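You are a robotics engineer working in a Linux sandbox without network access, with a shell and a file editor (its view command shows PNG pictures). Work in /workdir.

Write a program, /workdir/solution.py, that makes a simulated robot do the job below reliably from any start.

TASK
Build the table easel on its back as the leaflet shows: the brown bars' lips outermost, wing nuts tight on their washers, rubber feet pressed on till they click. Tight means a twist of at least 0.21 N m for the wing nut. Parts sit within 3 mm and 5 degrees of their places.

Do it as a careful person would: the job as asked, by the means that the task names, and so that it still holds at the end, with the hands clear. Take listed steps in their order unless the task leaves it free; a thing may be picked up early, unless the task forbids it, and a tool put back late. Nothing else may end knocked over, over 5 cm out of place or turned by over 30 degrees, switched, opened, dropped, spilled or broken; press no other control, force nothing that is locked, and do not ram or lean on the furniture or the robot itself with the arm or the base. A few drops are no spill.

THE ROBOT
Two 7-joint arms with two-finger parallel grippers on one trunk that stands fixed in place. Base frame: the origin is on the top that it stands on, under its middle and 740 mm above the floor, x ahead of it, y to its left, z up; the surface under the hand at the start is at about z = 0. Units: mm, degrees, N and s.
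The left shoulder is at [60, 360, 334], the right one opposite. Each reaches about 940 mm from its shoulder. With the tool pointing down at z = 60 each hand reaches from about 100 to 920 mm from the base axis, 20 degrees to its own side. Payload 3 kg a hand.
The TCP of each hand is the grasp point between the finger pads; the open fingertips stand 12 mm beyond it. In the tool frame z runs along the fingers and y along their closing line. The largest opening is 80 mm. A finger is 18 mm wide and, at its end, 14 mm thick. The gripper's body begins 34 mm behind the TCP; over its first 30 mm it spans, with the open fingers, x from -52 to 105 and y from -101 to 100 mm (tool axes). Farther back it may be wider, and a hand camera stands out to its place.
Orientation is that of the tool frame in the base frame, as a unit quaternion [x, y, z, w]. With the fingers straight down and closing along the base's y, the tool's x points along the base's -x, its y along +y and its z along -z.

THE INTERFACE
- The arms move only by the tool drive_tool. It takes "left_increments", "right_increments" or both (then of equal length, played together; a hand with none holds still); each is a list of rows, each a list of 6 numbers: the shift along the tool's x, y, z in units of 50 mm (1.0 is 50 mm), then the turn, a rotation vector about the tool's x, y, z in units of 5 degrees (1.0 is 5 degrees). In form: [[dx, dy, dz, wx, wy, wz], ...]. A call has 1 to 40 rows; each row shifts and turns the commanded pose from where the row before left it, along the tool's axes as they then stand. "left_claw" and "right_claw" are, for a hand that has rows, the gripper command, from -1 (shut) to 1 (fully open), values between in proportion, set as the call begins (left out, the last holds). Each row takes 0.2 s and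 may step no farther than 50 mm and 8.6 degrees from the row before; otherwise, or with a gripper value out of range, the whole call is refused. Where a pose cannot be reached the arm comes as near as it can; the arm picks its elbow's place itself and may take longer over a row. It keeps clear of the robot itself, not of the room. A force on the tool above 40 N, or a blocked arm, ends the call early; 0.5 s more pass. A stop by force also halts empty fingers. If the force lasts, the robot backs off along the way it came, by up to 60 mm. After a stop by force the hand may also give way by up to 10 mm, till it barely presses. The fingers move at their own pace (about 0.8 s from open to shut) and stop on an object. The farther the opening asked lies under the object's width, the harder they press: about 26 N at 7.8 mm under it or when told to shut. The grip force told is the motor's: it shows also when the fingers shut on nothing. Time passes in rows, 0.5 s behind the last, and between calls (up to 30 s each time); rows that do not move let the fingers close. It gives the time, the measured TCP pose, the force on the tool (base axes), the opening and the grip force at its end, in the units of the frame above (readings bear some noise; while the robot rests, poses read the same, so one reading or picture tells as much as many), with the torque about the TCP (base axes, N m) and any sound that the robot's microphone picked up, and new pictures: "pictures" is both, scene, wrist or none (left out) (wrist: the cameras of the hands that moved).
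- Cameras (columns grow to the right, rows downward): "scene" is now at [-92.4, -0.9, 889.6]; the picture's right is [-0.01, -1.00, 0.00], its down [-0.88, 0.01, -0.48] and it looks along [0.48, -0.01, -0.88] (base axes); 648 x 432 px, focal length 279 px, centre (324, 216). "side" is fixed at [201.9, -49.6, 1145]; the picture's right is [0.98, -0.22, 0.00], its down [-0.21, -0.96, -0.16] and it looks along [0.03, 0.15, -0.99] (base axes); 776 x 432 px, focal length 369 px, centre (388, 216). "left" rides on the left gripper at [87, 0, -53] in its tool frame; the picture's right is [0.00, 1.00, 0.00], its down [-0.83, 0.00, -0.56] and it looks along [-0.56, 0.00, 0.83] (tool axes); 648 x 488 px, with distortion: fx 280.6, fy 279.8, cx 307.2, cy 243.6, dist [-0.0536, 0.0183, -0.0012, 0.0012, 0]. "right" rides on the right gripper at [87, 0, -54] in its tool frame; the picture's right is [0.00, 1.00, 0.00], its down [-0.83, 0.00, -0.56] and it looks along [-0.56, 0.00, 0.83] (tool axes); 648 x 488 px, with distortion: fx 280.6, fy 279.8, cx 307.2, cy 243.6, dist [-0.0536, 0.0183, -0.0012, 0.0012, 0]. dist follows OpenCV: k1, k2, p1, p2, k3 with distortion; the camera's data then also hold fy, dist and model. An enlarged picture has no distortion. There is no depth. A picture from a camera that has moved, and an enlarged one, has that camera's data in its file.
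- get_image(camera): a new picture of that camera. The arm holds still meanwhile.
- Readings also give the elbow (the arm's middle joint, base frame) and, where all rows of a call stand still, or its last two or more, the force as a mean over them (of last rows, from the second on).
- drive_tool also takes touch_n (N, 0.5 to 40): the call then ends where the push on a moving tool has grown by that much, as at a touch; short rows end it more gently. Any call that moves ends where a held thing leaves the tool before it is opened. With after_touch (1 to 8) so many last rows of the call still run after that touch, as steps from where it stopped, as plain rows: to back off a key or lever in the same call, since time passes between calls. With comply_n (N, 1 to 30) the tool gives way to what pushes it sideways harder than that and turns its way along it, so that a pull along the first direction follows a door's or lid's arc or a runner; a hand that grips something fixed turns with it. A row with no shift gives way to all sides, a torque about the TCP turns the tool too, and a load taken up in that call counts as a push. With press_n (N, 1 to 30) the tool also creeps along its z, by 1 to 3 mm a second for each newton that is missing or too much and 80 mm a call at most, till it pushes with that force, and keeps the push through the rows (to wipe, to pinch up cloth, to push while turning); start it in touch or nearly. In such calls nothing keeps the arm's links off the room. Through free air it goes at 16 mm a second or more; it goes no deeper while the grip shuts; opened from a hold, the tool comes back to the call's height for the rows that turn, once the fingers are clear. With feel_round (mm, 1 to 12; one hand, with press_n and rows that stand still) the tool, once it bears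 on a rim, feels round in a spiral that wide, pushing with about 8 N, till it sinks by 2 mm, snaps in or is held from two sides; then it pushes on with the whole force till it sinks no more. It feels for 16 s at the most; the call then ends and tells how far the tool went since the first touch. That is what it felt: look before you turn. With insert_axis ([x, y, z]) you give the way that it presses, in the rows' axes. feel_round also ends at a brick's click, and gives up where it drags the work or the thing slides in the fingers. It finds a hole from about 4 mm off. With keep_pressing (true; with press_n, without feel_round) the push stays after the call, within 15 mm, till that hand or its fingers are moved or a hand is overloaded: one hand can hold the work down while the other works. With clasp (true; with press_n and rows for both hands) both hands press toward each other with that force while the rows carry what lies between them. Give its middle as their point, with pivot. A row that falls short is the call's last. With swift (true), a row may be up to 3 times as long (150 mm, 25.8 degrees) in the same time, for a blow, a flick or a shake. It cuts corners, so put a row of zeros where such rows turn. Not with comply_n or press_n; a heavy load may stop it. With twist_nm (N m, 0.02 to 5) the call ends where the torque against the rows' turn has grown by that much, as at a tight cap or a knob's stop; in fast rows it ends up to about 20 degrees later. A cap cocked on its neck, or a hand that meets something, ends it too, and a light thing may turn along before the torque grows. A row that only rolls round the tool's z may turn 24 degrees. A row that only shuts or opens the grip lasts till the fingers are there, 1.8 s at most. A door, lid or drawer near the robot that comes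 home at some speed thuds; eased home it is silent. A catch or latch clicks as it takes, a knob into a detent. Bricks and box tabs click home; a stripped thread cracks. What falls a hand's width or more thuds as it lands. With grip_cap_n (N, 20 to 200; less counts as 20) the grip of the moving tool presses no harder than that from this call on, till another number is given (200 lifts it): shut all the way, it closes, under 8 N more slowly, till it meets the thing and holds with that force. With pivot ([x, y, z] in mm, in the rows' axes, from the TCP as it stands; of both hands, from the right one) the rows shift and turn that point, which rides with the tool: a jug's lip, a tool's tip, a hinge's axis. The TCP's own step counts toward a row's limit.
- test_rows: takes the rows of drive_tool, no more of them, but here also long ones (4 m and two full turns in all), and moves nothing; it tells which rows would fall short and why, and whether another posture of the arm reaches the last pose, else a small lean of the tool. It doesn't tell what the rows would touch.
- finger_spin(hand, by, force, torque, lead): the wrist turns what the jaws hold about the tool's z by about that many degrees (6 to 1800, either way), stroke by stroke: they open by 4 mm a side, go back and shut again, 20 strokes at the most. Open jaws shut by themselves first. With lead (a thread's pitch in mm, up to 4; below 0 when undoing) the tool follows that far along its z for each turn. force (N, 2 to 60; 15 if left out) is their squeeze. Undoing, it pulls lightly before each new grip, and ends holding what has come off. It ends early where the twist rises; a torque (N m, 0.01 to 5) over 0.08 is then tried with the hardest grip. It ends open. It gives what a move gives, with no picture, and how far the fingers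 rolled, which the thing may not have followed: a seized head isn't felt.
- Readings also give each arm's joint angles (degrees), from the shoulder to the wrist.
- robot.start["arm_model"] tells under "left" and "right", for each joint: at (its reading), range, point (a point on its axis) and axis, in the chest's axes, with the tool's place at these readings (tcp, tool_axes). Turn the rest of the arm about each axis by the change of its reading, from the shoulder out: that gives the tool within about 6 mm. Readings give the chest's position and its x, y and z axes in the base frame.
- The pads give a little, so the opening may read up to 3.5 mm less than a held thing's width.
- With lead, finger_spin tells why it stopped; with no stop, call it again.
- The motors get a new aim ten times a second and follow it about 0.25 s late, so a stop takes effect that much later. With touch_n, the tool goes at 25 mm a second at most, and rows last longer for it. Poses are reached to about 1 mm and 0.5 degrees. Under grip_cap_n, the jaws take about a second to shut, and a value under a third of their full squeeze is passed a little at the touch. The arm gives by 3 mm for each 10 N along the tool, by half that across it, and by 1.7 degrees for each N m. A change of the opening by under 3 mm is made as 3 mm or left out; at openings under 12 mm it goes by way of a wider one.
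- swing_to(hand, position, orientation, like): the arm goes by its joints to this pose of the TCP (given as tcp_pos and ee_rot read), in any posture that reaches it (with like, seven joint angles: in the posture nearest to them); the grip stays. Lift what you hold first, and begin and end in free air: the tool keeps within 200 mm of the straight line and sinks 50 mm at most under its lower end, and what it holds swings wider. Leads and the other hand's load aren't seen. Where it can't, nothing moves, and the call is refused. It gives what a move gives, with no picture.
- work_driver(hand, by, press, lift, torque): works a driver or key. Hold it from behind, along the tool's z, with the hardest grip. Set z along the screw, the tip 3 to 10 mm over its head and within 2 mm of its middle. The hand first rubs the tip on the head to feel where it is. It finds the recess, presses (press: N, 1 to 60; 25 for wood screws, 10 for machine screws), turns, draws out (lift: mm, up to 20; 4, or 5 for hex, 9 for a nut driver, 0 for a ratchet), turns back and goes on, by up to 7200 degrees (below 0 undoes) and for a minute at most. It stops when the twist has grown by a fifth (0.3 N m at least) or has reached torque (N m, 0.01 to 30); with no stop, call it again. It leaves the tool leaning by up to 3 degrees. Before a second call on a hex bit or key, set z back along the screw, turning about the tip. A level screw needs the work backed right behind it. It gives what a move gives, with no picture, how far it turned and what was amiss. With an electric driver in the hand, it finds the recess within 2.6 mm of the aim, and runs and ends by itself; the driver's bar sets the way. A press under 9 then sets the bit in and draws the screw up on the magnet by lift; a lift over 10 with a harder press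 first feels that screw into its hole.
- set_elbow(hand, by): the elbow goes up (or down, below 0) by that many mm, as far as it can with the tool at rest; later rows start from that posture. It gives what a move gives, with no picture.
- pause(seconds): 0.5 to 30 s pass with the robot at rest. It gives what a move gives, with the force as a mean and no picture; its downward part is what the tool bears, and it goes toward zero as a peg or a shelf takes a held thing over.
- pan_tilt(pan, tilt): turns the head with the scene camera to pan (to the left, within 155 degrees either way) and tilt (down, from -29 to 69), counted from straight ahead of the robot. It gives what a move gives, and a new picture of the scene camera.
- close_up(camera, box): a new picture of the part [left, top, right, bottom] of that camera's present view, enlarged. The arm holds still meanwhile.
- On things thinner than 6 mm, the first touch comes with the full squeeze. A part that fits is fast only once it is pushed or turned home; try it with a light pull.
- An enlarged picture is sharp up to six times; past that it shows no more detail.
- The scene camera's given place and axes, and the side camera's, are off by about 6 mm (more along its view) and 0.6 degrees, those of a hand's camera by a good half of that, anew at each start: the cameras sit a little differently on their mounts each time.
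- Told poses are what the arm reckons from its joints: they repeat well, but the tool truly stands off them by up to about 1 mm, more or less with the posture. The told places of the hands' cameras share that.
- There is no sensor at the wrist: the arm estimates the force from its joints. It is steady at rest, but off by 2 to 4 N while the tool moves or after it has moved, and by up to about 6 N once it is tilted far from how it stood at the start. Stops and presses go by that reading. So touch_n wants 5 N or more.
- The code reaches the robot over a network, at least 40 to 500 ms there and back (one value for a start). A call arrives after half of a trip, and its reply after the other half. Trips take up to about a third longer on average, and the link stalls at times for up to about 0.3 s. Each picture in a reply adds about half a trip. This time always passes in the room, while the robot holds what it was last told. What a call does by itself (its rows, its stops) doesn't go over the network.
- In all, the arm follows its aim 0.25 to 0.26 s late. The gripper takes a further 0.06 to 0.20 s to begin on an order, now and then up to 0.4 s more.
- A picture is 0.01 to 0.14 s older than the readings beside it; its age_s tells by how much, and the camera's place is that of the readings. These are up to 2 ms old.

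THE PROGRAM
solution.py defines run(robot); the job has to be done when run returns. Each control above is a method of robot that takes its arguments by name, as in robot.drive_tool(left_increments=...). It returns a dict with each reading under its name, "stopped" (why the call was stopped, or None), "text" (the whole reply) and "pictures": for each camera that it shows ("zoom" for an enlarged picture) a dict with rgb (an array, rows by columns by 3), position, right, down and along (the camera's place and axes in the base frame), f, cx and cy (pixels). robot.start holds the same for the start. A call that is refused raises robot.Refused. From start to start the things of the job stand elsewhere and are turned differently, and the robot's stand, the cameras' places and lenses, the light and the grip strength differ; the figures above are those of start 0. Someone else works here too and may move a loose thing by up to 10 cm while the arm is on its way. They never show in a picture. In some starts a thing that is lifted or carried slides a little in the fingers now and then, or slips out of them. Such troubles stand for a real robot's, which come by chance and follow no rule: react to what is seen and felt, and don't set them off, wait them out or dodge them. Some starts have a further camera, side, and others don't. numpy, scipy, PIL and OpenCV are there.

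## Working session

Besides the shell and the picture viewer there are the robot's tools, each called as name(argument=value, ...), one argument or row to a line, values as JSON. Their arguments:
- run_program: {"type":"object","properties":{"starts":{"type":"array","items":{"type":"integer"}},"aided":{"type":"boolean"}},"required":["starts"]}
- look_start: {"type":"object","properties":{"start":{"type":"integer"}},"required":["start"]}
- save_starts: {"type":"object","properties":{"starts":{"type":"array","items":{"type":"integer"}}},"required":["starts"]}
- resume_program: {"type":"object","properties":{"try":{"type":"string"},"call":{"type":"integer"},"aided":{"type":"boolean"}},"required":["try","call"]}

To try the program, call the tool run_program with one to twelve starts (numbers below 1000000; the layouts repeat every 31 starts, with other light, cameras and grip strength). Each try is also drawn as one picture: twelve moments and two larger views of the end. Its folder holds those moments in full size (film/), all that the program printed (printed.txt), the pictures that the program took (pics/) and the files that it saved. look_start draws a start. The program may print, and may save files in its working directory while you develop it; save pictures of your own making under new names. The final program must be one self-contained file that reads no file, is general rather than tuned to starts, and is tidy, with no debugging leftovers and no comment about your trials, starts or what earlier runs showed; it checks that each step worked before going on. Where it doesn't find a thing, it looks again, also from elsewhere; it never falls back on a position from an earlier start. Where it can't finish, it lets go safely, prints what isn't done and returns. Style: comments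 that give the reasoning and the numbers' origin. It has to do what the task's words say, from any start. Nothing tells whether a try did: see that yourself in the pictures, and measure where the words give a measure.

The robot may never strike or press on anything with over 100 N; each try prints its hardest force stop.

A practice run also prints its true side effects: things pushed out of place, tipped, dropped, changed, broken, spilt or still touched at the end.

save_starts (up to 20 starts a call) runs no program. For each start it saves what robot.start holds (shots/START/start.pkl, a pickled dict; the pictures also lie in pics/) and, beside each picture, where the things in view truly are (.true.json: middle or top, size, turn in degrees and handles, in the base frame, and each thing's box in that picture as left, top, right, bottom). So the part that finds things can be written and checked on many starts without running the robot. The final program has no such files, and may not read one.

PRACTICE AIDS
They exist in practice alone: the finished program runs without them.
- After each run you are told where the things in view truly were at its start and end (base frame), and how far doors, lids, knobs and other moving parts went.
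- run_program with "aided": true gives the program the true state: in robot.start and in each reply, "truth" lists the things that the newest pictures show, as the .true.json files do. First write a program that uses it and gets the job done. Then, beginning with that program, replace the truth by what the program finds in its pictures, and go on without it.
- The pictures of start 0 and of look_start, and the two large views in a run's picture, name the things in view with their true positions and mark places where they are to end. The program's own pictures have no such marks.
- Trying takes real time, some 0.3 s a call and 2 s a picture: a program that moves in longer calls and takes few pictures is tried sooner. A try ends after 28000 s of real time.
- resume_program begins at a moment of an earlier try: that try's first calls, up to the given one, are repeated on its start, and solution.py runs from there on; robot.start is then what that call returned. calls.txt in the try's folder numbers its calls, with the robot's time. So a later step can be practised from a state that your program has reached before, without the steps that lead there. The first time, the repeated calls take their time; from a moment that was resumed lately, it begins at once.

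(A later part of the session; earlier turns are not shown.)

```bash
cd /workdir && cat src/h_grasp.py
```

```text
# ---------------------------------------------------------------- grasps

# held is the part's pose in the tool frame; width is the opening that the fingers should stop at.
# Only a firm grasp places the part in the fingers well enough to fit it.
Grasp = namedtuple("Grasp", "tool held opening width cost firm")
# Close to the table the hand can tilt this far before its camera or its body touches.
TILT_RANGE = (-36, 55)
TILTS = (0, 20, -20, 36, -36, 54)
# Where each piece of wood may be taken, along its x and nearest to its balance first, and its width there.
WOOD_GRIPS = {"frame": ((0, -25, 25), 22), "mast": ((20, -15, 55, 100, -55), 20), "leg": ((-15, 15, -45, 45, -70), 18),
              "ledge": ((0, 30, -30, 62, -62), 24), "bar": ((0, 20, -20), 24)}


def tip_depth(tilt):
    """How far the fingertips' lowest corner is under the TCP."""
    return 12 * np.cos(np.radians(tilt)) + 9 * abs(np.sin(np.radians(tilt)))


def pinch(point, tips, yaw, tilt):
    """The tool over point, with the fingertips' lowest corner at the height tips.

    Past a tilt of 37 degrees that corner would lie ahead of the point, so the tool stands back.
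    """
    back = max(0, 12 * np.sin(np.radians(tilt)) - 9 * np.cos(np.radians(tilt)))
    return flat(*point[:2], tips + tip_depth(tilt), yaw) @ down((-back, 0, 0), 0, tilt)


def squared_to(T, tool):
    """The pose of a round part, turned about its own axis so that its y lies along the closing line."""
    return T @ turn("z", heading(T[:3, :3].T @ tool[:3, 1]) - 90)


def shows_hole(shape, held):
    """Whether the hand's camera looks into one of a held stick's holes, by which it tells where the stick sits."""
    T = inv(MOUNT) @ held
    return any(abs(y) < 0.7 * z and -T[:3, 2] @ (x, y, z) > 0.6 * norm((x, y, z)) for x, y, z in carry(T, shape.holes))


def pinches(part):
    """(tool, the part's pose, width, cost) for each way to take a part as it lies."""
    T, floor = part.T, part.floor
    if part.kind in WOOD:
        spots, width = WOOD_GRIPS[part.kind]
        for (rank, x), yaw, tilt in itertools.product(enumerate(spots), () if part.rolled else (0, 180), TILTS):
            tool = pinch((x, 0), 2, yaw, tilt)
            blind = part.kind in STICKS and not shows_hole(part.shape, inv(tool))
            yield T @ tool, T, width, 0.4 * rank + (tilt / 22) ** 2 + 2.5 * blind
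    elif part.kind == "washer":
        # The fingers close along the row of perches, and reach 3 mm under the washer if there is room.
        perched = floor > BOARD_TOP + 4
        for yaw, tilt in itertools.product(range(0, 360, 30), (0, 12, -12, 24, -24, 36, -36) if perched else (0,)):
            tool = pinch(part.middle, floor - (3 + abs(tilt) / 12) * perched, heading(T[:, 0]) + yaw, tilt)
            yield tool, squared_to(T, tool), 17, 2 * abs(np.cos(np.radians(yaw))) * perched + abs(tilt) / 8
    elif part.kind == "nut" and abs(T[2, 1]) < 0.55:
        # By the boss, with the wings between the pads.
        boss = carry(T, (0, 0, NUT_BOSS / 2))
        for side, tilt in itertools.product((90, -90), TILTS):
            tool = pinch(boss, max(boss[2] - 2, floor + 1), heading(T[:, 1]) + side, tilt)
            yield tool, T, 12, np.degrees(np.arccos(np.clip(-tool[:3, 2] @ T[:3, 2], -1, 1))) / 10
    elif part.kind == "nut":
        # A nut on its side is taken by the wings' tips, with the fingers square to the wings.
        for tilt in (-28, -36, -20):
            yield pinch(carry(T, (0, 0, 13)), floor, heading(T[:, 2]), tilt), T, 31, abs(tilt + 28) / 8
    elif 45 < lean(T) < 135:
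        # A lying foot: the pads stay 4 mm behind its mouth, so as to stay off the leg's shoulder.
        for tilt in TILTS:
            ahead = 9 * np.cos(np.radians(tilt)) + 12 * max(np.sin(np.radians(tilt)), 0)
            tool = pinch(carry(T, (0, 0, 4 + ahead)), floor + 2, heading(-T[:, 2]), tilt)
            yield tool, squared_to(T, tool), 16, abs(tilt - 30) / 20
    else:
        # A standing foot is taken with the hand tilted fully one way, so that it lies level at full tilt the other way.
        for yaw, tilt in itertools.product(range(0, 360, 30), TILTS):
            tool = pinch(part.middle, floor + 4.5, yaw, tilt)
            yield tool, squared_to(T, tool), 16, abs(tilt) / 40


def makeshifts(part):
    """As pinches, for a part in a cramped place or on its side: holds that will do to bring it out into the open."""
    T, shape = part.T, part.shape
    # A hold is a point of the part, the hand's yaw against it, the fingertips' height over its floor, and a cost.
    holds = []
    if part.kind in STICKS:
        holds = [(shape.middle + (share * (shape.radius - 12), 0, 0), yaw, 2, 2 * abs(share))
                 for share in np.linspace(-1, 1, 9) for yaw in (0, 180)]
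        if part.kind in ("ledge", "bar") and not part.rolled:       # by its lip
            lip = {"ledge": (0, 20, -20, 38, -38), "bar": (0,)}[part.kind]
            holds += [((x, 8, 0), yaw, PLY + 2, 1 + abs(x) / 20) for x in lip for yaw in (0, 180) + (90, 270) * (part.kind == "bar")]
    elif part.kind in ("nut", "foot"):
        # From any side; a part that stands may also be taken high up, with the fingertips over the board's edge.
        holds = [(shape.middle, yaw, lift, (yaw % 90 > 0) + lift / 10)
                 for yaw in range(0, 360, 15) for lift in (1, BOARD_TOP + 2)[:1 + (abs(T[2, 2]) > 0.95)]]
    for point, yaw, lift, cost in holds:
        way = flat(*carry(T, point)[:2], 0, heading(T[:, 0 if abs(T[2, 0]) < 0.5 else 1]) + yaw)
        slab = carry(inv(way) @ T, shape.cloud)
        slab = slab[abs(slab[:, 0]) < 9.5]              # what comes between the pads
        tips = slab[:, 2].min() + lift
        across = slab[slab[:, 2] > tips + 2, 1]
        # The hand can also stand back from a small part, and take it with one edge of its pads or a nut by one wing;
        # or it can stand aside, and draw the part in as it shuts.
        stances = [(0, 0)]
        if part.kind in SMALL:
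            stances += [(5, 0), (-5, 0), (0, 12), (0, -12), (0, 22), (0, -22)]
        if part.kind == "nut" and T[2, 2] > 0.95 and (yaw + 15) % 180 <= 30:
            stances += [(11, 0), (-11, 0), (15, 0), (-15, 0)]
        for (back, aside), tilt in itertools.product(stances if len(across) else (), TILTS):
            tool = pinch(carry(way, (back, (across.min() + across.max()) / 2 + aside, 0)), tips, heading(way[:, 0]), tilt)
            yield (tool, shift(*aside * way[:3, 1]) @ T, max(round(np.ptp(across)), 6) + 2 * abs(aside),
                   cost + abs(tilt) / 25 + abs(back) / 3 + abs(aside) / 2 + (np.ptp(across) < 6))


def grasps(part, space, firm=True):
    """The ways to take a part that there is room for, plainest first; with the fingers well open if they can be."""
    found = []
    for tool, T, width, cost in (pinches if firm else makeshifts)(part):
        room = next((room for room in (16, 9) if width + room <= 80 and space.takes(raised(tool, 1), width + room)), None)
        if room:
            found.append(Grasp(tool, inv(tool) @ T, width + room, width, cost + (16 - room) / 5, firm))
    return sorted(found, key=lambda grasp: grasp.cost)


@lru_cache(None)
def sample_loads(kind):
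    """How a part that lies in its plain way will sit in the hand, to plan for steps ahead."""
    if kind is None:
        return [None]
    part = Part(kind, SHAPES[kind], shift(z=PERCH_TOP * (kind == "washer")))
    tilts = (-36, 54) if kind == "foot" else (0, 0) if kind in WOOD else (0,)
    found = grasps(part, Space())
    return [part.at([grasp.held for grasp in found if abs(grasp.tool[2, 0] - np.sin(np.radians(tilt))) < 0.01][index * (tilt == 0)])
            for index, tilt in enumerate(tilts)]


def landing(load, T):
    """The tool's pose that sets its load down as at T, as nearly as the hand can tilt; None if the load would topple."""
    wanted = T @ inv(load.T)
    yaw = heading(wanted[:, 1]) + 90
    along = flat(0, 0, 0, yaw)[:3, 0]
    tilt = np.clip(np.degrees(np.arctan2(wanted[:3, 2] @ along, -wanted[2, 2])), *TILT_RANGE)
    tool = down((0, 0, 0), yaw, tilt)
    part = load.at(tool @ load.T)
    # A nut rights itself from 47 degrees, where its weight passes over the boss's rim.
    if norm(untwist(inv(T) @ part.T)[3:]) > (40 if load.kind == "nut" else 12):
        return None
    lowest = min(carry(part.T, part.shape.corners)[:, 2].min(), -tip_depth(tilt))
    return shift(*(load.at(T).middle - part.middle)[:2], -lowest) @ tool


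def preferred(options, good, most):
    """The first good one among so many options, or else the very first; None if there is none."""
    first = None
    for option in itertools.islice(options, most):
        if good(option):
            return option
        first = first or option
    return first


Pick = namedtuple("Pick", "part grasp plan cost")


class Handler:
    """Takes parts up and sets them down, with whichever hand can."""

    def __init__(self, link, bench):
        self.arms, self.bench = link.arms, bench
        self.tries = 0          # how often the step in hand has failed
        self.barred = []        # the picks that have failed since the last one that worked

    def whim(self):
        """A random addition to a plan's cost, so that what keeps failing is tried in other ways."""
        return CHANCE.random() * 1.5 * self.tries

    def picks(self, part, useful=lambda hand, load: True, space=None, firm=True):
        """The picks that there is room for and that an arm can reach, plainest first."""
        space = space or self.bench.space()
        hands = sorted(HANDS, key=lambda hand: norm(SHOULDER[hand] - part.middle))
        for slack, grasp, hand in itertools.product((0,) if firm else (0, 6), grasps(part, space, firm)[:300], hands):
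            tool = grasp.tool
            if any(pick.plan.hand == hand and norm(untwist(inv(tool) @ pick.grasp.tool) / (1, 1, 1, 2, 2, 2)) < 12 for pick in self.barred):
                continue
            # From the hover the camera sees the part past the fingertips; a lowered camera needs more height.
            ways = [[raised(tool, 100 if part.kind in WOOD or tool[2, 0] < -0.1 else 52), tool]]
            # Close to its own base an arm has no room to hover, and comes in from farther out.
            outside = shift(*70 * outward(tool)) @ raised(tool, 100)
            if not firm and space.takes(raised(outside, -50), grasp.opening):
                ways.append([outside, raised(tool, 56), tool])
            if useful(hand, part.at(grasp.held)):
                plan = next(filter(None, (space.plan(hand, poses, slack=slack) for poses in ways)), None)
                if plan:
                    yield Pick(part, grasp, plan, grasp.cost + plan.cost + slack / 2)

    def close_on(self, arm, tool, least, most, floor=0):
        """Lower the open fingers to tool and shut them on something of a width in that range."""
        # Where the fingertips have to go right down to what the part lies on, they feel for it.
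        skim = abs(carry(tool, hand_points(0))[:, 2].min() - floor) < 0.8
        arm.sink(raised(tool, -4 * skim), 7, 4)
        if arm.pose[2, 3] > tool[2, 3] + 2.5:
            raise Trouble("something was in the fingers' way", tool[:3, 3])
        if skim:
            arm.aim = arm.pose
            arm.rise(0.5)
        arm.grip(0)
        note("grip", arm.opening, least, most, (arm.pose - tool)[:3, 3])  #DBG
        if not least < arm.opening < most:
            raise Trouble("the fingers did not close on the part as they should", tool[:3, 3])

    def take(self, pick):
        """Carry out a pick; gives the arm, with the part lifted."""
        def unlike(grasp):
            return norm(untwist(inv(pick.grasp.tool) @ grasp.tool)) + abs(grasp.opening - pick.grasp.opening) / 4

        part, arm = pick.part, self.arms[pick.plan.hand]
        self.barred.append(pick)
        arm.travel(self.bench.space(), pick.plan)
        arm.grip(pick.grasp.opening)
        self.bench.locate(arm, part)
        grasp = min(grasps(part, self.bench.space(), pick.grasp.firm), key=unlike, default=None)
        if not grasp or unlike(grasp) > 20:
            raise Trouble(f"the {part.kind} lies otherwise than it seemed")
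        bend = [raised(grasp.tool, 56)] * (len(pick.plan.poses) > 2)
        if not arm.passes(*bend, grasp.tool):
            raise Stuck(f"the {arm.hand} arm cannot get at the {part.kind}")
        arm.go(*bend, raised(grasp.tool, 30), opening=grasp.opening)
        self.close_on(arm, grasp.tool, grasp.width - 3.5 if grasp.firm else EMPTY, grasp.width + 3.5, part.floor)
        # The fingers centre and square the part; only the tool's misses along x and z remain.
        miss = (inv(arm.pose) @ grasp.tool)[:3, 3]
        arm.load = part.at(shift(miss[0], 0, miss[2]) @ grasp.held)
        if part.kind in WOOD:
            # Wood that someone has moved along its length since the last look fills the fingers just the same.
            held, support = arm.measure_load(arm.look(carry(arm.pose, (30, 0, 0)), 300), (10, 3, 1, 1, 1.5, 2), (5, 3, 1.5, 0.8))
            if support < 0.45:
                arm.load = None
                raise Trouble(f"the {part.kind} does not sit in the fingers as it should", part.middle)
            arm.load.T = held
        self.bench.parts.remove(part)
        self.barred.clear()
        away = bend + pick.plan.poses[:1] if bend else [at_least(arm.aim, LOW)]
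        arm.go(*[raised(arm.aim, by) for by in (6, 13, 22)], *away, step=20)
        return arm

    def hold(self, frame, *plans):
        """Grip one of the easel's sticks at the last pose of one of these plans, and stay there."""
        arm = self.arms[plans[0].hand]
        grip = inv(frame.T) @ arm.travel(self.bench.space(), *plans).poses[-1]
        arm.grip(34)
        self.bench.locate(arm, frame)
        arm.go(raised(frame.T @ grip, 30))
        self.close_on(arm, frame.T @ grip, 15, 22)
        arm.anchored = True
        return arm

    @staticmethod
    def stays_low(space, pick, plan):
        """Whether plain rows, low over the table, lead from a pick to a plan."""
        hand, grasp = plan.hand, pick.grasp
        router = Router(space, hand, grasp.width, pick.part.at(grasp.held), parked_posture(OTHER[hand]))
        return any(router.by_rows(pick.plan.path[-1], grasp.tool, plan, (LOW, 105)))

    def drop_plan(self, space, hand, load, T):
        tool = landing(load, T)
        if tool is not None and space.takes(raised(tool, 1), 50):
            return space.plan(hand, [at_least(raised(tool, 40), LOW), tool])
        return None

    def set_down(self, arm, plan, T):
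        """Lower an arm's load till it touches, let go, and look how it has come to lie."""
        arm.travel(self.bench.space(), plan)
        tool, part = plan.poses[-1], arm.load.at(T)
        arm.go(raised(tool, 36))
        # A load that hangs askew touches early; some more push brings it level, or at least no harm.
        if arm.sink(raised(tool, 6), 7):
            arm.sink(tool, 10, 2)
        else:
            arm.sink(raised(tool, -4), 6, 1.7)
        note("set down", part.kind, (arm.pose - tool)[:3, 3])  #DBG
        arm.aim = arm.pose
        arm.let_go()
        self.bench.parts.append(part)
        arm.go(at_least(raised(arm.aim, 40), LOW + 20), step=15)
        self.bench.measure(arm, part)

    def free_poses(self, part, near, rests=None):
        """Poses on the mat with room for a part and the fingers round it, nearest to a point first."""
        space = self.bench.space(part)
        rests = [part.shape.resting(rest) for rest in rests or [np.eye(4)] + [turn("y", 87), turn("y", -87)] * (part.kind == "foot")]
        ring = np.vstack([carry(rests[0], part.shape.cloud) * (1, 1, 0) + step for step in lathe([(28, 0)], sides=8)])
        spots = np.array(list(itertools.product(range(210, 470, 40), range(-800, 600, 40)))) + CHANCE.uniform(-20, 20, 2)
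        for spot_xy, yaw in itertools.product(spots[norm(spots - near[:2]).argsort()], range(0, 360, 45)):
            T = flat(*spot_xy, 0, yaw)
            if self.bench.on_table(carry(T, ring)) and space.headroom(T, ring)[0] >= 0:
                yield from (T @ rest for rest in rests)

    def move(self, part, poses, wanted=lambda T: True):
        """Move a part to the first of these poses that is wanted and that a hand can bring it to. Tells whether it did."""
        space, poses, picks = self.bench.space(part), list(itertools.islice(poses, 600)), []
        for rest in {tuple(T[2, :3].round(1)): T for T in poses[:3]}.values():      # each way to lie asks for its own picks
            firm, makeshift = (self.picks(part, lambda _, load: landing(load, rest) is not None, firm=firm) for firm in (True, False))
            picks += list(itertools.islice(firm, 10)) or itertools.islice(makeshift, 10)
        picks.sort(key=lambda pick: pick.cost + self.whim() + 9 * (not pick.grasp.firm))

        def options():
            for T in poses if picks else ():
                plans = ((pick, self.drop_plan(space, pick.plan.hand, part.at(pick.grasp.held), T), T) for pick in picks)
                found = list(itertools.islice((option for option in plans if option[1]), 2))
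                yield from found if found and wanted(T) else ()

        option = preferred(options(), lambda option: self.stays_low(space, *option[:2]), 10 if part.kind in WOOD else 4)
        if option:
            pick, plan, T = option
            note("move", part.kind, pick.plan.hand, T[:3, 3], heading(T[:, 0]), "" if pick.grasp.firm else "makeshift %d/%d slack %d" % (pick.grasp.width, np.degrees(np.arcsin(pick.grasp.tool[2, 0])), pick.plan.slack))  #DBG
            arm = self.take(pick)
            self.set_down(arm, self.drop_plan(space, arm.hand, arm.load, T) or plan, T)
        return bool(option)

    def put_aside(self, arm):
        """Set down whatever an arm carries, at the nearest free spot: in its plain way, or else as it is held."""
        space = self.bench.space()
        for rests in (None, *[[rest] for rest in RESTS[arm.load.kind][1:]], [turn("x", roll_of(arm.aim @ arm.load.T))]):
            for T in itertools.islice(self.free_poses(arm.load, arm.aim[:3, 3], rests), 400):
                plan = self.drop_plan(space, arm.hand, arm.load, T)
                if plan:
                    return self.set_down(arm, plan, T)
        raise Trouble("there was no room to set a part down")

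    def sweep_plan(self, part):
        """A plan to tip a stick that lies on its side back on its broad side, with the inside of one open finger."""
        space, corners = self.bench.space(part), carry(part.T, part.shape.corners)
        along = flat(0, 0, 0, heading(part.T[:, 0]))
        push = along[:3, 1] * np.sign(roll_of(part.T))
        if space.headroom([shift(*by * push) @ part.T for by in (0, 15, 30)], part.shape.cloud).min() < -1:
            return None
        # The lip of a bar that lies on its outer side would swing up against a finger in the middle.
        clear = {"ledge": 56, "bar": 23}.get(part.kind, 0) * (roll_of(part.T) < 0)
        behind = ((part.middle - corners) @ push).max()
        for x, yaw, tilt, hand in itertools.product(CHANCE.permutation([clear, -clear]), (0, 180), TILTS[:3], HANDS):
            point = part.middle + x * along[:3, 0] + (36 - behind) * push
            start = pinch(point, corners[:, 2].max() - 4, heading(along[:, 0]) + yaw, tilt)
            end = shift(*(2 * behind + 12) * push) @ start
            plan = space.takes(start, 80) and space.takes(end, 80) and space.plan(hand, [raised(start, 90), start, end, raised(end, 70)], 1)
            if plan:
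                return plan
        return None

    def topple(self, part):
        """Tip a stick over, if there is room to. Tells whether there was."""
        plan = self.sweep_plan(part)
        if plan:
            arm, before = self.arms[plan.hand], part.middle
            note("move", "topple " + part.kind, plan.hand, part.middle, roll_of(part.T))  #DBG
            arm.travel(self.bench.space(), plan)
            arm.grip(80)
            self.bench.locate(arm, part)
            _, start, end, above = (shift(*part.middle - before) @ T for T in plan.poses)
            arm.go(raised(start, 25))
            if arm.sink(start, 7) or arm.sink(end, 8):
                raise Trouble("something was in the fingers' way", part.middle)
            arm.go(above, step=15)
            self.bench.search(part.middle)
        return bool(plan)
```

```bash
cd /workdir && cat src/f_move.py src/e_space.py | cut -c1-220 | head -c 29000
```

```text
# ---------------------------------------------------------------- moving and looking

CRUISE = 12         # headroom for a hand and its load on the way
LOW = 76            # at this height they clear every loose part, wherever it may have been moved to
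EMPTY = 0.5         # fingers that are less open than this hold nothing; a nut's wing, the thinnest hold, is 3 mm thick
CHANCE = np.random.default_rng(0)


def joint_line(a, b, step):
    """Postures on the straight way from a to b, b included, no farther apart than step."""
    return np.linspace(a, b, int(abs(b - a).max() / step) + 2)[1:]


def rows_through(aims):
    """The rows, in drive_tool's units, that lead from each of these poses to the next."""
    return (np.array([untwist(inv(A) @ B) for A, B in zip(aims, aims[1:])]) / (50, 50, 50, 5, 5, 5)).round(7).tolist()


class Router:
    """Finds ways for a hand and its load, while the other arm stands still in the posture beside."""

    def __init__(self, space, hand, opening, load, beside):
        self.space, self.hand, self.load, self.beside = space, hand, load, beside
        self.cloud = np.zeros((0, 3)) if load is None else carry(load.T, load.shape.cloud[::1 + len(load.shape.cloud) // 200])
        self.points = np.vstack([hand_points(5 * int(np.ceil(opening / 5))), self.cloud])
        self.robot = np.vstack([POST, np.c_[arm_balls(link_frames(OTHER[hand], beside))[0], BALL_AT[:, 3]]])

    def admits(self, path, slack=0):
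        return self.space.admits(self.hand, path, self.beside, 4 + slack).all()

    def clear(self, path, headroom=CRUISE):
        """Whether the arm, its hand and its load are clear in all these postures."""
        if not self.admits(path):
            return False
        poses = link_frames(self.hand, path)[:, 7]
        if self.load is not None:
            placed = np.array([carry(T, self.cloud[::2]) for T in poses])
            apart = np.minimum(gap(placed, np.zeros(placed.shape[1]), self.robot[:, :3], self.robot[:, 3]), self.space.off_tall(placed).min(1))
            if apart.min() < min(14, apart[0] - 2, apart[-1] - 2):      # it may well have lain nearer than that
                return False
            if self.load.kind == "frame" and max(lean(T @ self.load.T) for T in poses) > 20:     # parts lie loose on it
                return False
        return self.space.headroom(poses, self.points, 3).min() > headroom

    def can_follow(self, q, plan):
        path = glide(self.hand, q, plan.poses[1:])
        return (self.admits(path, plan.slack - 4) and (awkwardness(path) + shakiness(path)).max() < plan.cost + 1
                and (plan.mate is None or arms_apart(OTHER[self.hand], plan.mate, path[-1]) > 50))

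    @staticmethod
    def ways(start, goal, count):
        """Poses between start and goal: straight, then by detours drawn at random; the hand turns either way round."""
        least = wrap(heading(goal[:, 1]) - heading(start[:, 1]))
        tilt = untwist(inv(start) @ turn("z", -least) @ goal) * (0, 0, 0, 1, 1, 1)
        for index in range(count):
            spin = least - 360 * np.sign(least) * (index % 2 and abs(least) > 30)
            via, shares = (start + goal)[:3, 3] / 2, [0.5]
            if index > 1:
                via = CHANCE.uniform(220, 380), CHANCE.normal(via[1], 60 + abs(goal - start)[1, 3] / 4), via[2]
                shares = np.linspace(*np.sort(CHANCE.uniform(-0.4, 1.4, 2)).clip(0, 1), 3)
            yield [flat(*via, share * spin) @ shift(*-start[:3, 3]) @ start @ twist(share * tilt) for share in shares]

    def by_rows(self, q, start, plan, levels):
        """The ways up, across at one of these levels and down to the plan's first pose, for rows from the posture q."""
        goal = plan.poses[0]
        for level in levels:
            up = glide(self.hand, q, [at_least(start, level)])
            for way in self.ways(start, goal, 4 if self.load is None else 24) if self.admits(up, 6) else ():
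                across = [at_least(T, level) for T in (*way, goal)]
                over = glide(self.hand, up[-1], across)
                if awkwardness(over).max() < max(plan.cost, awkwardness(q)) + 3 and self.clear(over):
                    last = glide(self.hand, over[-1], [goal])
                    if self.admits(last, plan.slack) and self.can_follow(last[-1], plan):
                        yield [at_least(start, level), *across, goal]

    def aloft(self, q, T):
        """Poses from T out into free air, where swings begin and end, and the posture there.

        The robot's own planner wants more room from its body than rows need.
        """
        for slack, out, level in itertools.product((-28, 0), (0, 50, 100), (LOW + 24, LOW)):
            poses = [at_least(T, LOW), shift(*out * outward(T)) @ at_least(T, level)]
            path = glide(self.hand, q, poses)
            if self.admits(path, 6) and self.admits(path[-1], slack) and self.clear(path[-1:], CRUISE - 4):
                return poses, path[-1]
        return [T], q

    def by_joints(self, start, goal, direct, ceiling):
        """Postures that lead from start to goal with the tool under ceiling, up to two of them drawn at random; or None."""
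        def link(a, b):
            path = joint_line(a, b, 3)
            heights = link_frames(self.hand, path)[:, 7, 2, 3]
            return LOW - 10 < heights.min() and heights.max() < ceiling and (len(path) < 3 or self.clear(path[1:-1], CRUISE - 4))

        ceiling = max(ceiling, link_frames(self.hand, [start, goal])[:, 7, 2, 3].max() + 30)
        if direct and link(start, goal):
            return [goal]
        from_start, to_goal = [], []
        for spread in np.linspace(10, 45, 400):
            via = start + CHANCE.random() * (goal - start) + CHANCE.normal(0, spread, 7)
            T = link_frames(self.hand, via)[0, 7]
            via = glide(self.hand, via, [raised(T, np.clip(T[2, 3], LOW + 24, ceiling - 50) - T[2, 3])])[-1]
            if awkwardness(via) > 12 or not self.clear(via[None]):
                continue
            leaves, arrives = link(start, via), link(via, goal)
            if leaves and arrives:
                return [via, goal]
            for first, second in [(via, end) for end in to_goal[-6:] if leaves] + [(end, via) for end in from_start[-6:] if arrives]:
                if link(first, second):
                    return [first, second, goal]
            if leaves:
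                from_start.append(via)
            if arrives:
                to_goal.append(via)
        return None


class Link:
    """The robot, with its newest readings."""

    def __init__(self, robot):
        self.robot, self.reading, self.still = robot, robot.start, True
        self.arms = {hand: Arm(self, hand) for hand in HANDS}

    def call(self, control, **arguments):
        try:
            self.reading = getattr(self.robot, control)(**arguments)
        except self.robot.Refused as refusal:
            raise Trouble(f"the robot refused {control}") from refusal
        self.still = control == "pause"
        return self.reading

    def settle(self):
        """An arm creeps on by about 1 mm after its move's reply; wait that out before measuring."""
        if not self.still:
            self.call("pause", seconds=0.6)


class Arm:
    """One arm. Rows go on from the pose last commanded, so that pose is kept here as aim."""

    def __init__(self, link, hand):
        self.link, self.hand = link, hand
        self.aim = self.pose
        self.load = None            # the Part that it carries, with its pose in the tool frame
        self.anchored = False       # whether it holds the easel for the other hand
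        self.lens = link.reading["pictures"][hand]
        self.mount = MOUNT          # where its camera sits
        self.mat = None             # the mat's colour in that camera

    @property
    def other(self):
        return self.link.arms[OTHER[self.hand]]

    def read(self, name):
        return np.array(self.link.reading[f"{self.hand}_{name}"], float)

    @property
    def pose(self):
        T = shift(*self.read("tcp_pos"))
        T[:3, :3] = Rotation.from_quat(self.read("ee_rot")).as_matrix()
        return T

    @property
    def q(self):
        return SIGN[self.hand] * self.read("joint angles") + ZERO[self.hand]

    @property
    def opening(self):
        return float(self.read("opening"))

    def go(self, *poses, step=35, angle=8, opening=None, wait=0, rest=0, **options):
        """Rows through these poses, between wait and rest rows that stand still. Gives why they ended early, if they did."""
        aims = [self.aim] * (1 + wait)
        for T in poses:
            if abs(T - aims[-1]).max() > 1e-4:
                aims += between(aims[-1], T, step, angle)
        aims += aims[-1:] * rest
        if opening is not None:
            options[f"{self.hand}_claw"] = opening / 40 - 1
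        for first in range(0, len(aims) - 1, 40):
            part = aims[first:first + 41]
            options[f"{self.hand}_increments"] = rows_through(part)
            reply = self.link.call("drive_tool", **options)
            self.aim, self.link.still = part[-1], rest > 1
            if self.judge(reply, part[-1][:3, 3] - part[0][:3, 3], "touch_n" in options):
                return reply["stopped"]
        return None

    def passes(self, *poses):
        """Whether the robot's own guard and its joints' ends would let rows through these poses pass."""
        aims = [self.aim]
        for T in poses:
            aims += between(aims[-1], T, 150, 45)
        with suppress(self.link.robot.Refused):     # only a very long way is refused, and it will tell by itself
            return "fall short" not in self.link.robot.test_rows(**{f"{self.hand}_increments": rows_through(aims)})["text"]
        return True

    def judge(self, reply, way=None, feeling=False):
        """Keep aim true after a call, and raise Trouble if it ended in a way that wasn't asked for."""
        why = reply["stopped"] or ""
        short = not why and "out of reach" in reply["text"] and norm(untwist(inv(self.aim) @ self.pose)) > 4
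        if "on the row's line" in why and norm(way) > 0.1:
            way = way / norm(way)
            self.aim = shift(*way * (way @ (self.pose - self.aim)[:3, 3])) @ self.aim
        elif why or short:
            self.aim = self.pose
        if self.load is not None and ("left the tool" in why or self.opening < EMPTY):
            self.load = None
            raise Trouble("a part slipped out of the fingers", self.pose[:3, 3])
        if short or "blocked" in why or ("passed its limit" in why and not feeling):
            raise Stuck(f"the {self.hand} arm fell short or met something")
        return bool(why)

    def resync(self):
        """In free air the tool keeps within 0.8 mm and 0.4 degrees of its aim; any more is an error of aim."""
        miss = untwist(inv(self.aim) @ self.pose)
        if norm(miss[:3]) > 1.2 or norm(miss[3:]) > 0.6:
            self.aim = self.pose

    def grip(self, opening):
        self.go(rest=1, opening=opening)

    def rise(self, by, **options):
        self.go(raised(self.aim, by), **options)

    def sink(self, T, force=6, step=4):
        """Go to T gently; tells whether a touch ended the move."""
        return self.go(T, step=step, touch_n=force) is not None

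    def centre(self, T, way=(0, 0, 1)):
        """Go to T and work off the 0.7 mm by which the joints' friction leaves the tool beside a line along way."""
        self.go(T, step=12, rest=2)
        for _ in range(2):
            miss = np.cross(way, np.cross((T - self.pose)[:3, 3], way))
            if norm(miss) < 0.35:
                break
            self.go(shift(*0.6 * miss) @ self.aim, rest=2)

    def feel_in(self, way, force=8):
        """Let the robot feel for a hole that the load has just missed, pressing along this way."""
        self.go(rest=3, feel_round=5, press_n=force, insert_axis=(self.aim[:3, :3].T @ way).tolist())
        self.aim = self.pose

    def let_go(self, room=14):
        self.load, self.anchored = None, False
        self.grip(min(self.opening + room, 80))

    def measure_load(self, view, give, reaches, slides=()):
        """How the load truly sits in the fingers, and the support for that; slides are the slips to reckon with."""
        view.hide(None)
        expected = view.tool @ self.load.T  #DBG
        shape = self.load.shape
        if self.load.kind == "foot":        # rubber is squeezed flat between the pads, and bulges along them
            squeeze = min((self.opening + 1.2) / 18, 1)
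            shape = Shape([(shape.solids[0] * (2 - squeeze, squeeze, 1), shape.colour)])

        def fitted(slips):
            # A nut can turn till its wings touch the pads.
            poses = [view.tool @ twist(slip) @ self.load.T @ turn("z", yaw)
                     for slip in slips for yaw in ((0, 12, -12) if self.load.kind == "nut" else (0,))]
            return max((fit(view, shape, T, np.array(give, float), reaches, T[:3, :3]) for T in poses), key=lambda find: find[1])

        best = fitted([np.zeros(6)])
        # What has slid past the fingertips, 12 mm beyond the TCP, would have fallen.
        slides = [slip for slip in slides if slip[2] == 0 or carry(twist(slip) @ self.load.T, shape.corners)[:, 2].min() < 11]
        if best[1] < 0.7 and slides:
            # Among many tries one fits a little better by chance, so a slide has to fit clearly better.
            slid = fitted(slides)
            best = slid if slid[1] > best[1] + 0.2 else best
        note("in hand", self.load.kind, untwist(inv(expected) @ best[0]), "%.2f" % best[1])  #DBG
        tag(view, "in hand", kind=self.load.kind, T0=expected, T1=best[0], score=best[1], count=len(self.load.shape.solids))  #DBG
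        return inv(view.tool) @ best[0], best[1]

    def swing(self, q):
        """Go to a posture by the joints, in stages so short that the robot has no cause to leave the straight way."""
        for stage in joint_line(self.q, q, 40):
            T = link_frames(self.hand, stage)[0, 7]
            try:
                reply = self.link.call(
                    "swing_to", hand=self.hand, position=T[:3, 3].tolist(),
                    orientation=Rotation.from_matrix(T[:3, :3]).as_quat().tolist(),
                    like=((stage - ZERO[self.hand]) * SIGN[self.hand]).tolist())
            except Trouble:
                return False
            self.aim = T
            self.judge(reply)
        return True

    def router(self, space):
        return Router(space, self.hand, self.opening, self.load, self.other.q)

    def travel(self, space, *plans):
        """Bring the tool to the first pose of one of these plans, in a posture from which the rest can follow. Gives that plan."""
        if not self.other.anchored:
            self.other.make_way(space, plans[0])
        for remedy in [None] + [self.other.park] * (not self.other.anchored) + [self.ease, self.park]:
            if remedy:
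                remedy(space)
            for plan in plans:
                if self.try_travel(space, plan):
                    return plan
        raise Stuck(f"the {self.hand} arm found no way")

    def ease(self, space):
        """Get out of a cramped or stretched posture, by the one of some random steps that does so best."""
        router, steps = self.router(space), []
        headroom = min(CRUISE, space.headroom(self.aim, router.points, -9)[0] - 1)
        for step in CHANCE.normal(0, 50, (30, 3)):
            T = at_least(shift(*step) @ self.aim, max(self.aim[2, 3], LOW))
            path = glide(self.hand, self.q, [T])
            if router.clear(path[-1:]) and space.headroom(between(self.aim, T, 8, 8), router.points, 0).min() > headroom:
                steps.append((awkwardness(path[-1]) + 2 * (not router.admits(path[-1], -28)), len(steps), T))
        T = next((T for *_, T in sorted(steps)[:8] if self.passes(T)), None)
        if T is not None:
            with suppress(Stuck):       # as far as it gets will do
                self.go(T, step=15)

    def try_travel(self, space, plan):
        """What a hand carries may slip, so a load goes as low as it can."""
        low, high = (LOW, 105, 160), (240, 330, 400)
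        with suppress(Stuck):
            return any(self.by_rows(space, plan, levels) or self.by_joints(space, plan, ceiling)
                       for levels, ceiling in ([(low + high, 1000)] if self.load is None else [(low, 200), (high, 1000)]))
        return False

    def by_rows(self, space, plan, levels):
        router = self.router(space)
        for poses in itertools.islice(router.by_rows(self.q, self.aim, plan, levels), 3):
            if self.passes(*poses):
                self.go(*poses)
                self.resync()
                # Rows leave the elbow to the robot; where it matters, a swing then puts it just where it is wanted.
                return plan.mate is None or router.can_follow(self.q, plan)
        return False

    def by_joints(self, space, plan, ceiling):
        router = self.router(space)
        out, (back, goal) = router.aloft(self.q, self.aim)[0], router.aloft(plan.path[0], plan.poses[0])
        if self.passes(*out):
            self.go(*out)
        for direct in (True, False, False):     # the robot's own planner turns down about one way in fifty
            postures = router.by_joints(self.q, goal, direct, ceiling)
            if postures is None:
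                break
            if all(self.swing(q) for q in postures):
                self.go(back[0], plan.poses[0])
                return True
        return False

    def park(self, space):
        """Tells whether the arm got to where it waits."""
        plan = Plan(self.hand, [parked(self.hand)], parked_posture(self.hand)[None], 0.5)
        if norm((self.aim - plan.poses[0])[:3, 3]) < 5 or self.try_travel(space, plan):
            return True
        self.ease(space)
        return self.try_travel(space, plan)

    def make_way(self, space, plan):
        """Park, unless this arm is well away from the other's plan."""
        theirs = np.vstack([np.linspace(self.other.q, plan.path[0], 6), plan.path])
        if arms_apart(plan.hand, theirs, self.q) < 170:
            self.park(space)

    def look(self, point=None, radius=None):
        """A picture of the ball of that radius round point, enlarged up to six times; or the whole view."""
        self.link.settle()
        size = np.array(self.lens["rgb"].shape[1::-1])
        half, centre = size[0] / 2, size / 2
        if point is not None:
            x, y, z = carry(inv(self.pose @ self.mount), point)
            z = max(z, 20)
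            slope = np.array([x, y]) / z
            # A ball looks larger off the lens's axis, and the lens draws it in by 4 % at 45 degrees.
            half = np.clip(self.lens["f"] * radius / z * np.hypot(1, norm(slope)) * 4 / 3, size[0] / 12, half)
            centre = (self.lens["cx"], self.lens["cy"]) + self.lens["f"] * slope * (1 - 0.04 * min(slope @ slope, 1.5))
        half = half * size / size[0]
        centre = np.clip(centre, half, size - half)
        reply = self.link.robot.close_up(camera=self.hand, box=[int(v) for v in np.r_[centre - half, centre + half].round()])
        return View(reply["pictures"]["zoom"], self.read("tcp_pos"), self.opening, self.mount, self.mat, self.load)

    def calibrate(self):
        """Find how the camera sits, from the pads open and nearly shut. Tells whether they were seen well."""
        views = []
        for opening in (80, 24):
            self.go(rest=4, opening=opening)
            views.append(self.look(carry(self.pose, (0, 0, 3)), 45))
        mount, share = seat_camera(views)
        note("calibrate", self.hand, untwist(inv(MOUNT) @ mount), share)  #DBG
        if share > 0.7:
            self.mount = mount
        return share > 0.7


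# ---------------------------------------------------------------- free space

MAP_CORNER, MAP_SIZE = np.array([-150, -1100]), np.array([1000, 2200])     # the table, in cells of 1 mm
MOST_AWKWARD = 5.5
# path lists the postures on the way through the poses; slack is how far they cut into the arms' usual distances;
# mate, where both arms work together, lists the other arm's postures.
Plan = namedtuple("Plan", "hand poses path cost slack mate", defaults=[0, None])


def skin(x0, x1, y0, y1, z0, z1, step):
    """Points all over a box."""
    ticks = [np.linspace(a, b, int(np.ceil((b - a) / step)) + 1) for a, b in ((x0, x1), (y0, y1), (z0, z1))]
    points = np.stack(np.meshgrid(*ticks), -1).reshape(-1, 3)
    return points[((points == (x0, y0, z0)) | (points == (x1, y1, z1))).any(1)]


@lru_cache(None)
def hand_points(opening):
    """Points on the fingers, the hand's body, the box behind it and the camera, in the tool frame."""
    points = [skin(-20, 20, -102, 102, -90, -33, 11), skin(-53, -20, -26, 26, -80, -44, 12),
              skin(66, 91, -23, 23, -80, -48, 12), skin(91, 105, -23, 23, -85, -66, 12)]
    for side in (1, -1):
        inner = opening / 2
        finger = [skin(-9, 9, inner, inner + 14, -6, 12, 4.7), skin(-10, 10, inner + 8, inner + 20, -21, -13, 8),
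                  skin(-11, 11, inner + 10, inner + 27, -33, -22, 8)]
        points += [part * (1, side, 1) for part in finger]
    return np.vstack(points)


def outward(T):
    """The level direction from the nearer plinth toward T."""
    way = (T[:3, 3] - SHOULDER["left" if T[1, 3] > 0 else "right"]) * (1, 1, 0)
    return way / norm(way)


def parked(hand):
    """Where an idle hand waits: high, and out on its own side."""
    side = 1 if hand == "left" else -1
    return down((330, 590 * side, 400), 180 + 40 * side, 20)


@lru_cache(None)
def parked_posture(hand):
    q = solve_arm(hand, parked(hand))
    return q[awkwardness(q).argmin()]


class Space:
    """The room as the arms must respect it: a map of heights for what is low, faces for what is tall.

    Under a map of heights a hand that is clear somewhere is clear all the way up from there, so
    hands come and go straight up and down.
    """

    def __init__(self, heights=None, tall=()):
        self.heights = np.zeros(MAP_SIZE, np.uint8) if heights is None else heights
        self.tall = list(tall)

    def plus(self, solids, margin=1):
        heights = self.heights.copy()
        for corners in solids:
            cells = corners[:, :2] - MAP_CORNER
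            low = np.clip(cells.min(0) - margin - 2, 0, MAP_SIZE - 1).astype(int)
            high = np.clip(cells.max(0) + margin + 3, low + 1, MAP_SIZE).astype(int)
            top = np.uint8(np.clip(np.ceil(corners[:, 2].max() - 0.01), 0, 255))
            window = heights[low[0]:high[0], low[1]:high[1]]
            np.maximum(window, stencil(window.shape, [cells - low], margin) * top, out=window)
        return Space(heights, self.tall)

    def height(self, points):
        cells = np.clip((points[..., :2] - MAP_CORNER + 0.5).astype(int), 0, MAP_SIZE - 1)
        return self.heights[cells[..., 0], cells[..., 1]]

    def off_tall(self, points):
        """How far, at least, each point is from all tall things. The drums' places are sure, so they need 6 mm less room."""
        apart = off_drums(points) + 6
        for faces in self.tall:
            apart = np.minimum(apart, (points @ faces[:, :3].T + faces[:, 3]).max(-1))
        return apart

    def headroom(self, poses, points, margin=10):
        """For each pose, how high these points of it stand over what is under them; -1000 by a tall thing."""
        poses = np.reshape(poses, (-1, 4, 4))
        placed = points @ poses[:, :3, :3].transpose(0, 2, 1) + poses[:, None, :3, 3]
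        room = (placed[..., 2] - self.height(placed)).min(1)
        return np.where(self.off_tall(placed).min(1) > margin, room, -1e3)

    def admits(self, hand, q, beside=None, slack=0):
        """Which postures keep the arm off itself, the other arm (in the posture beside) and the room.

        The gaps are those from which on the robot's own guard lets an arm pass; a little nearer it still may.
        """
        q = np.atleast_2d(q)
        balls, radii = arm_balls(link_frames(hand, q)), BALL_AT[:, 3]
        other = arm_balls(link_frames(OTHER[hand], parked_posture(OTHER[hand]) if beside is None else beside))
        root, moving, outer, links = BALL_LINK < 2, BALL_LINK > 1, BALL_LINK > 3, (BALL_LINK > 1) & (BALL_LINK < 7)
        return (((q >= RANGE[:, 0]) & (q <= RANGE[:, 1])).all(1)
                & (gap(balls[:, outer], radii[outer], balls[:, root], radii[root]) > 24 - slack)
                & ((off_drums(balls[:, moving]) - radii[moving]).min(1) > 10 - slack)
                & (gap(balls[:, moving], radii[moving], POST[:, :3], POST[:, 3]) > 12 - slack)
                & (gap(balls[:, moving], radii[moving], other, radii) > 44 - slack)
                & ((self.off_tall(balls[:, links]) - radii[links]).min(1) > 12 - min(slack, 4))
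                & ((balls[:, links, 2] - radii[links] - self.height(balls[:, links])).min(1) > 15 - min(slack, 4)))

    def postures(self, hand, T, beside=None, slack=0):
        """Up to five admitted postures that reach T, plainest first and no two alike."""
        q = solve_arm(hand, T)
        q = q[awkwardness(q) < MOST_AWKWARD]
        cost = awkwardness(q) + shakiness(q)
        q = q[cost.argsort()][:(cost < MOST_AWKWARD).sum()]
        unlike = []
        while len(q) and len(unlike) < 14:
            unlike.append(q[0])
            q = q[abs(q - q[0]).max(1) > 11]
        return np.array(unlike)[self.admits(hand, unlike, beside, slack)][:5] if unlike else q

    def takes(self, tool, opening):
        """Whether there is room for a hand."""
        return self.headroom(tool, hand_points(round(opening)))[0] > -0.1

    def plan(self, hand, poses, key=-1, beside=None, slack=0):
        """A plan for rows through these poses, with the posture chosen at poses[key]; or None."""
        key %= len(poses)
        best = None
        for start in self.postures(hand, poses[key], beside, slack):
            if best and best.cost < awkwardness(start) + shakiness(start)[0] + 0.7:
                break
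            path = np.vstack([glide(hand, start, poses[:key][::-1])[::-1], glide(hand, start, poses[key + 1:])])
            cost = (awkwardness(path) + shakiness(path)).max()
            if cost < (best.cost if best else MOST_AWKWARD) and self.admits(hand, path, beside, slack).all():
                best = Plan(hand, list(poses), path, cost, slack)
        return best
```

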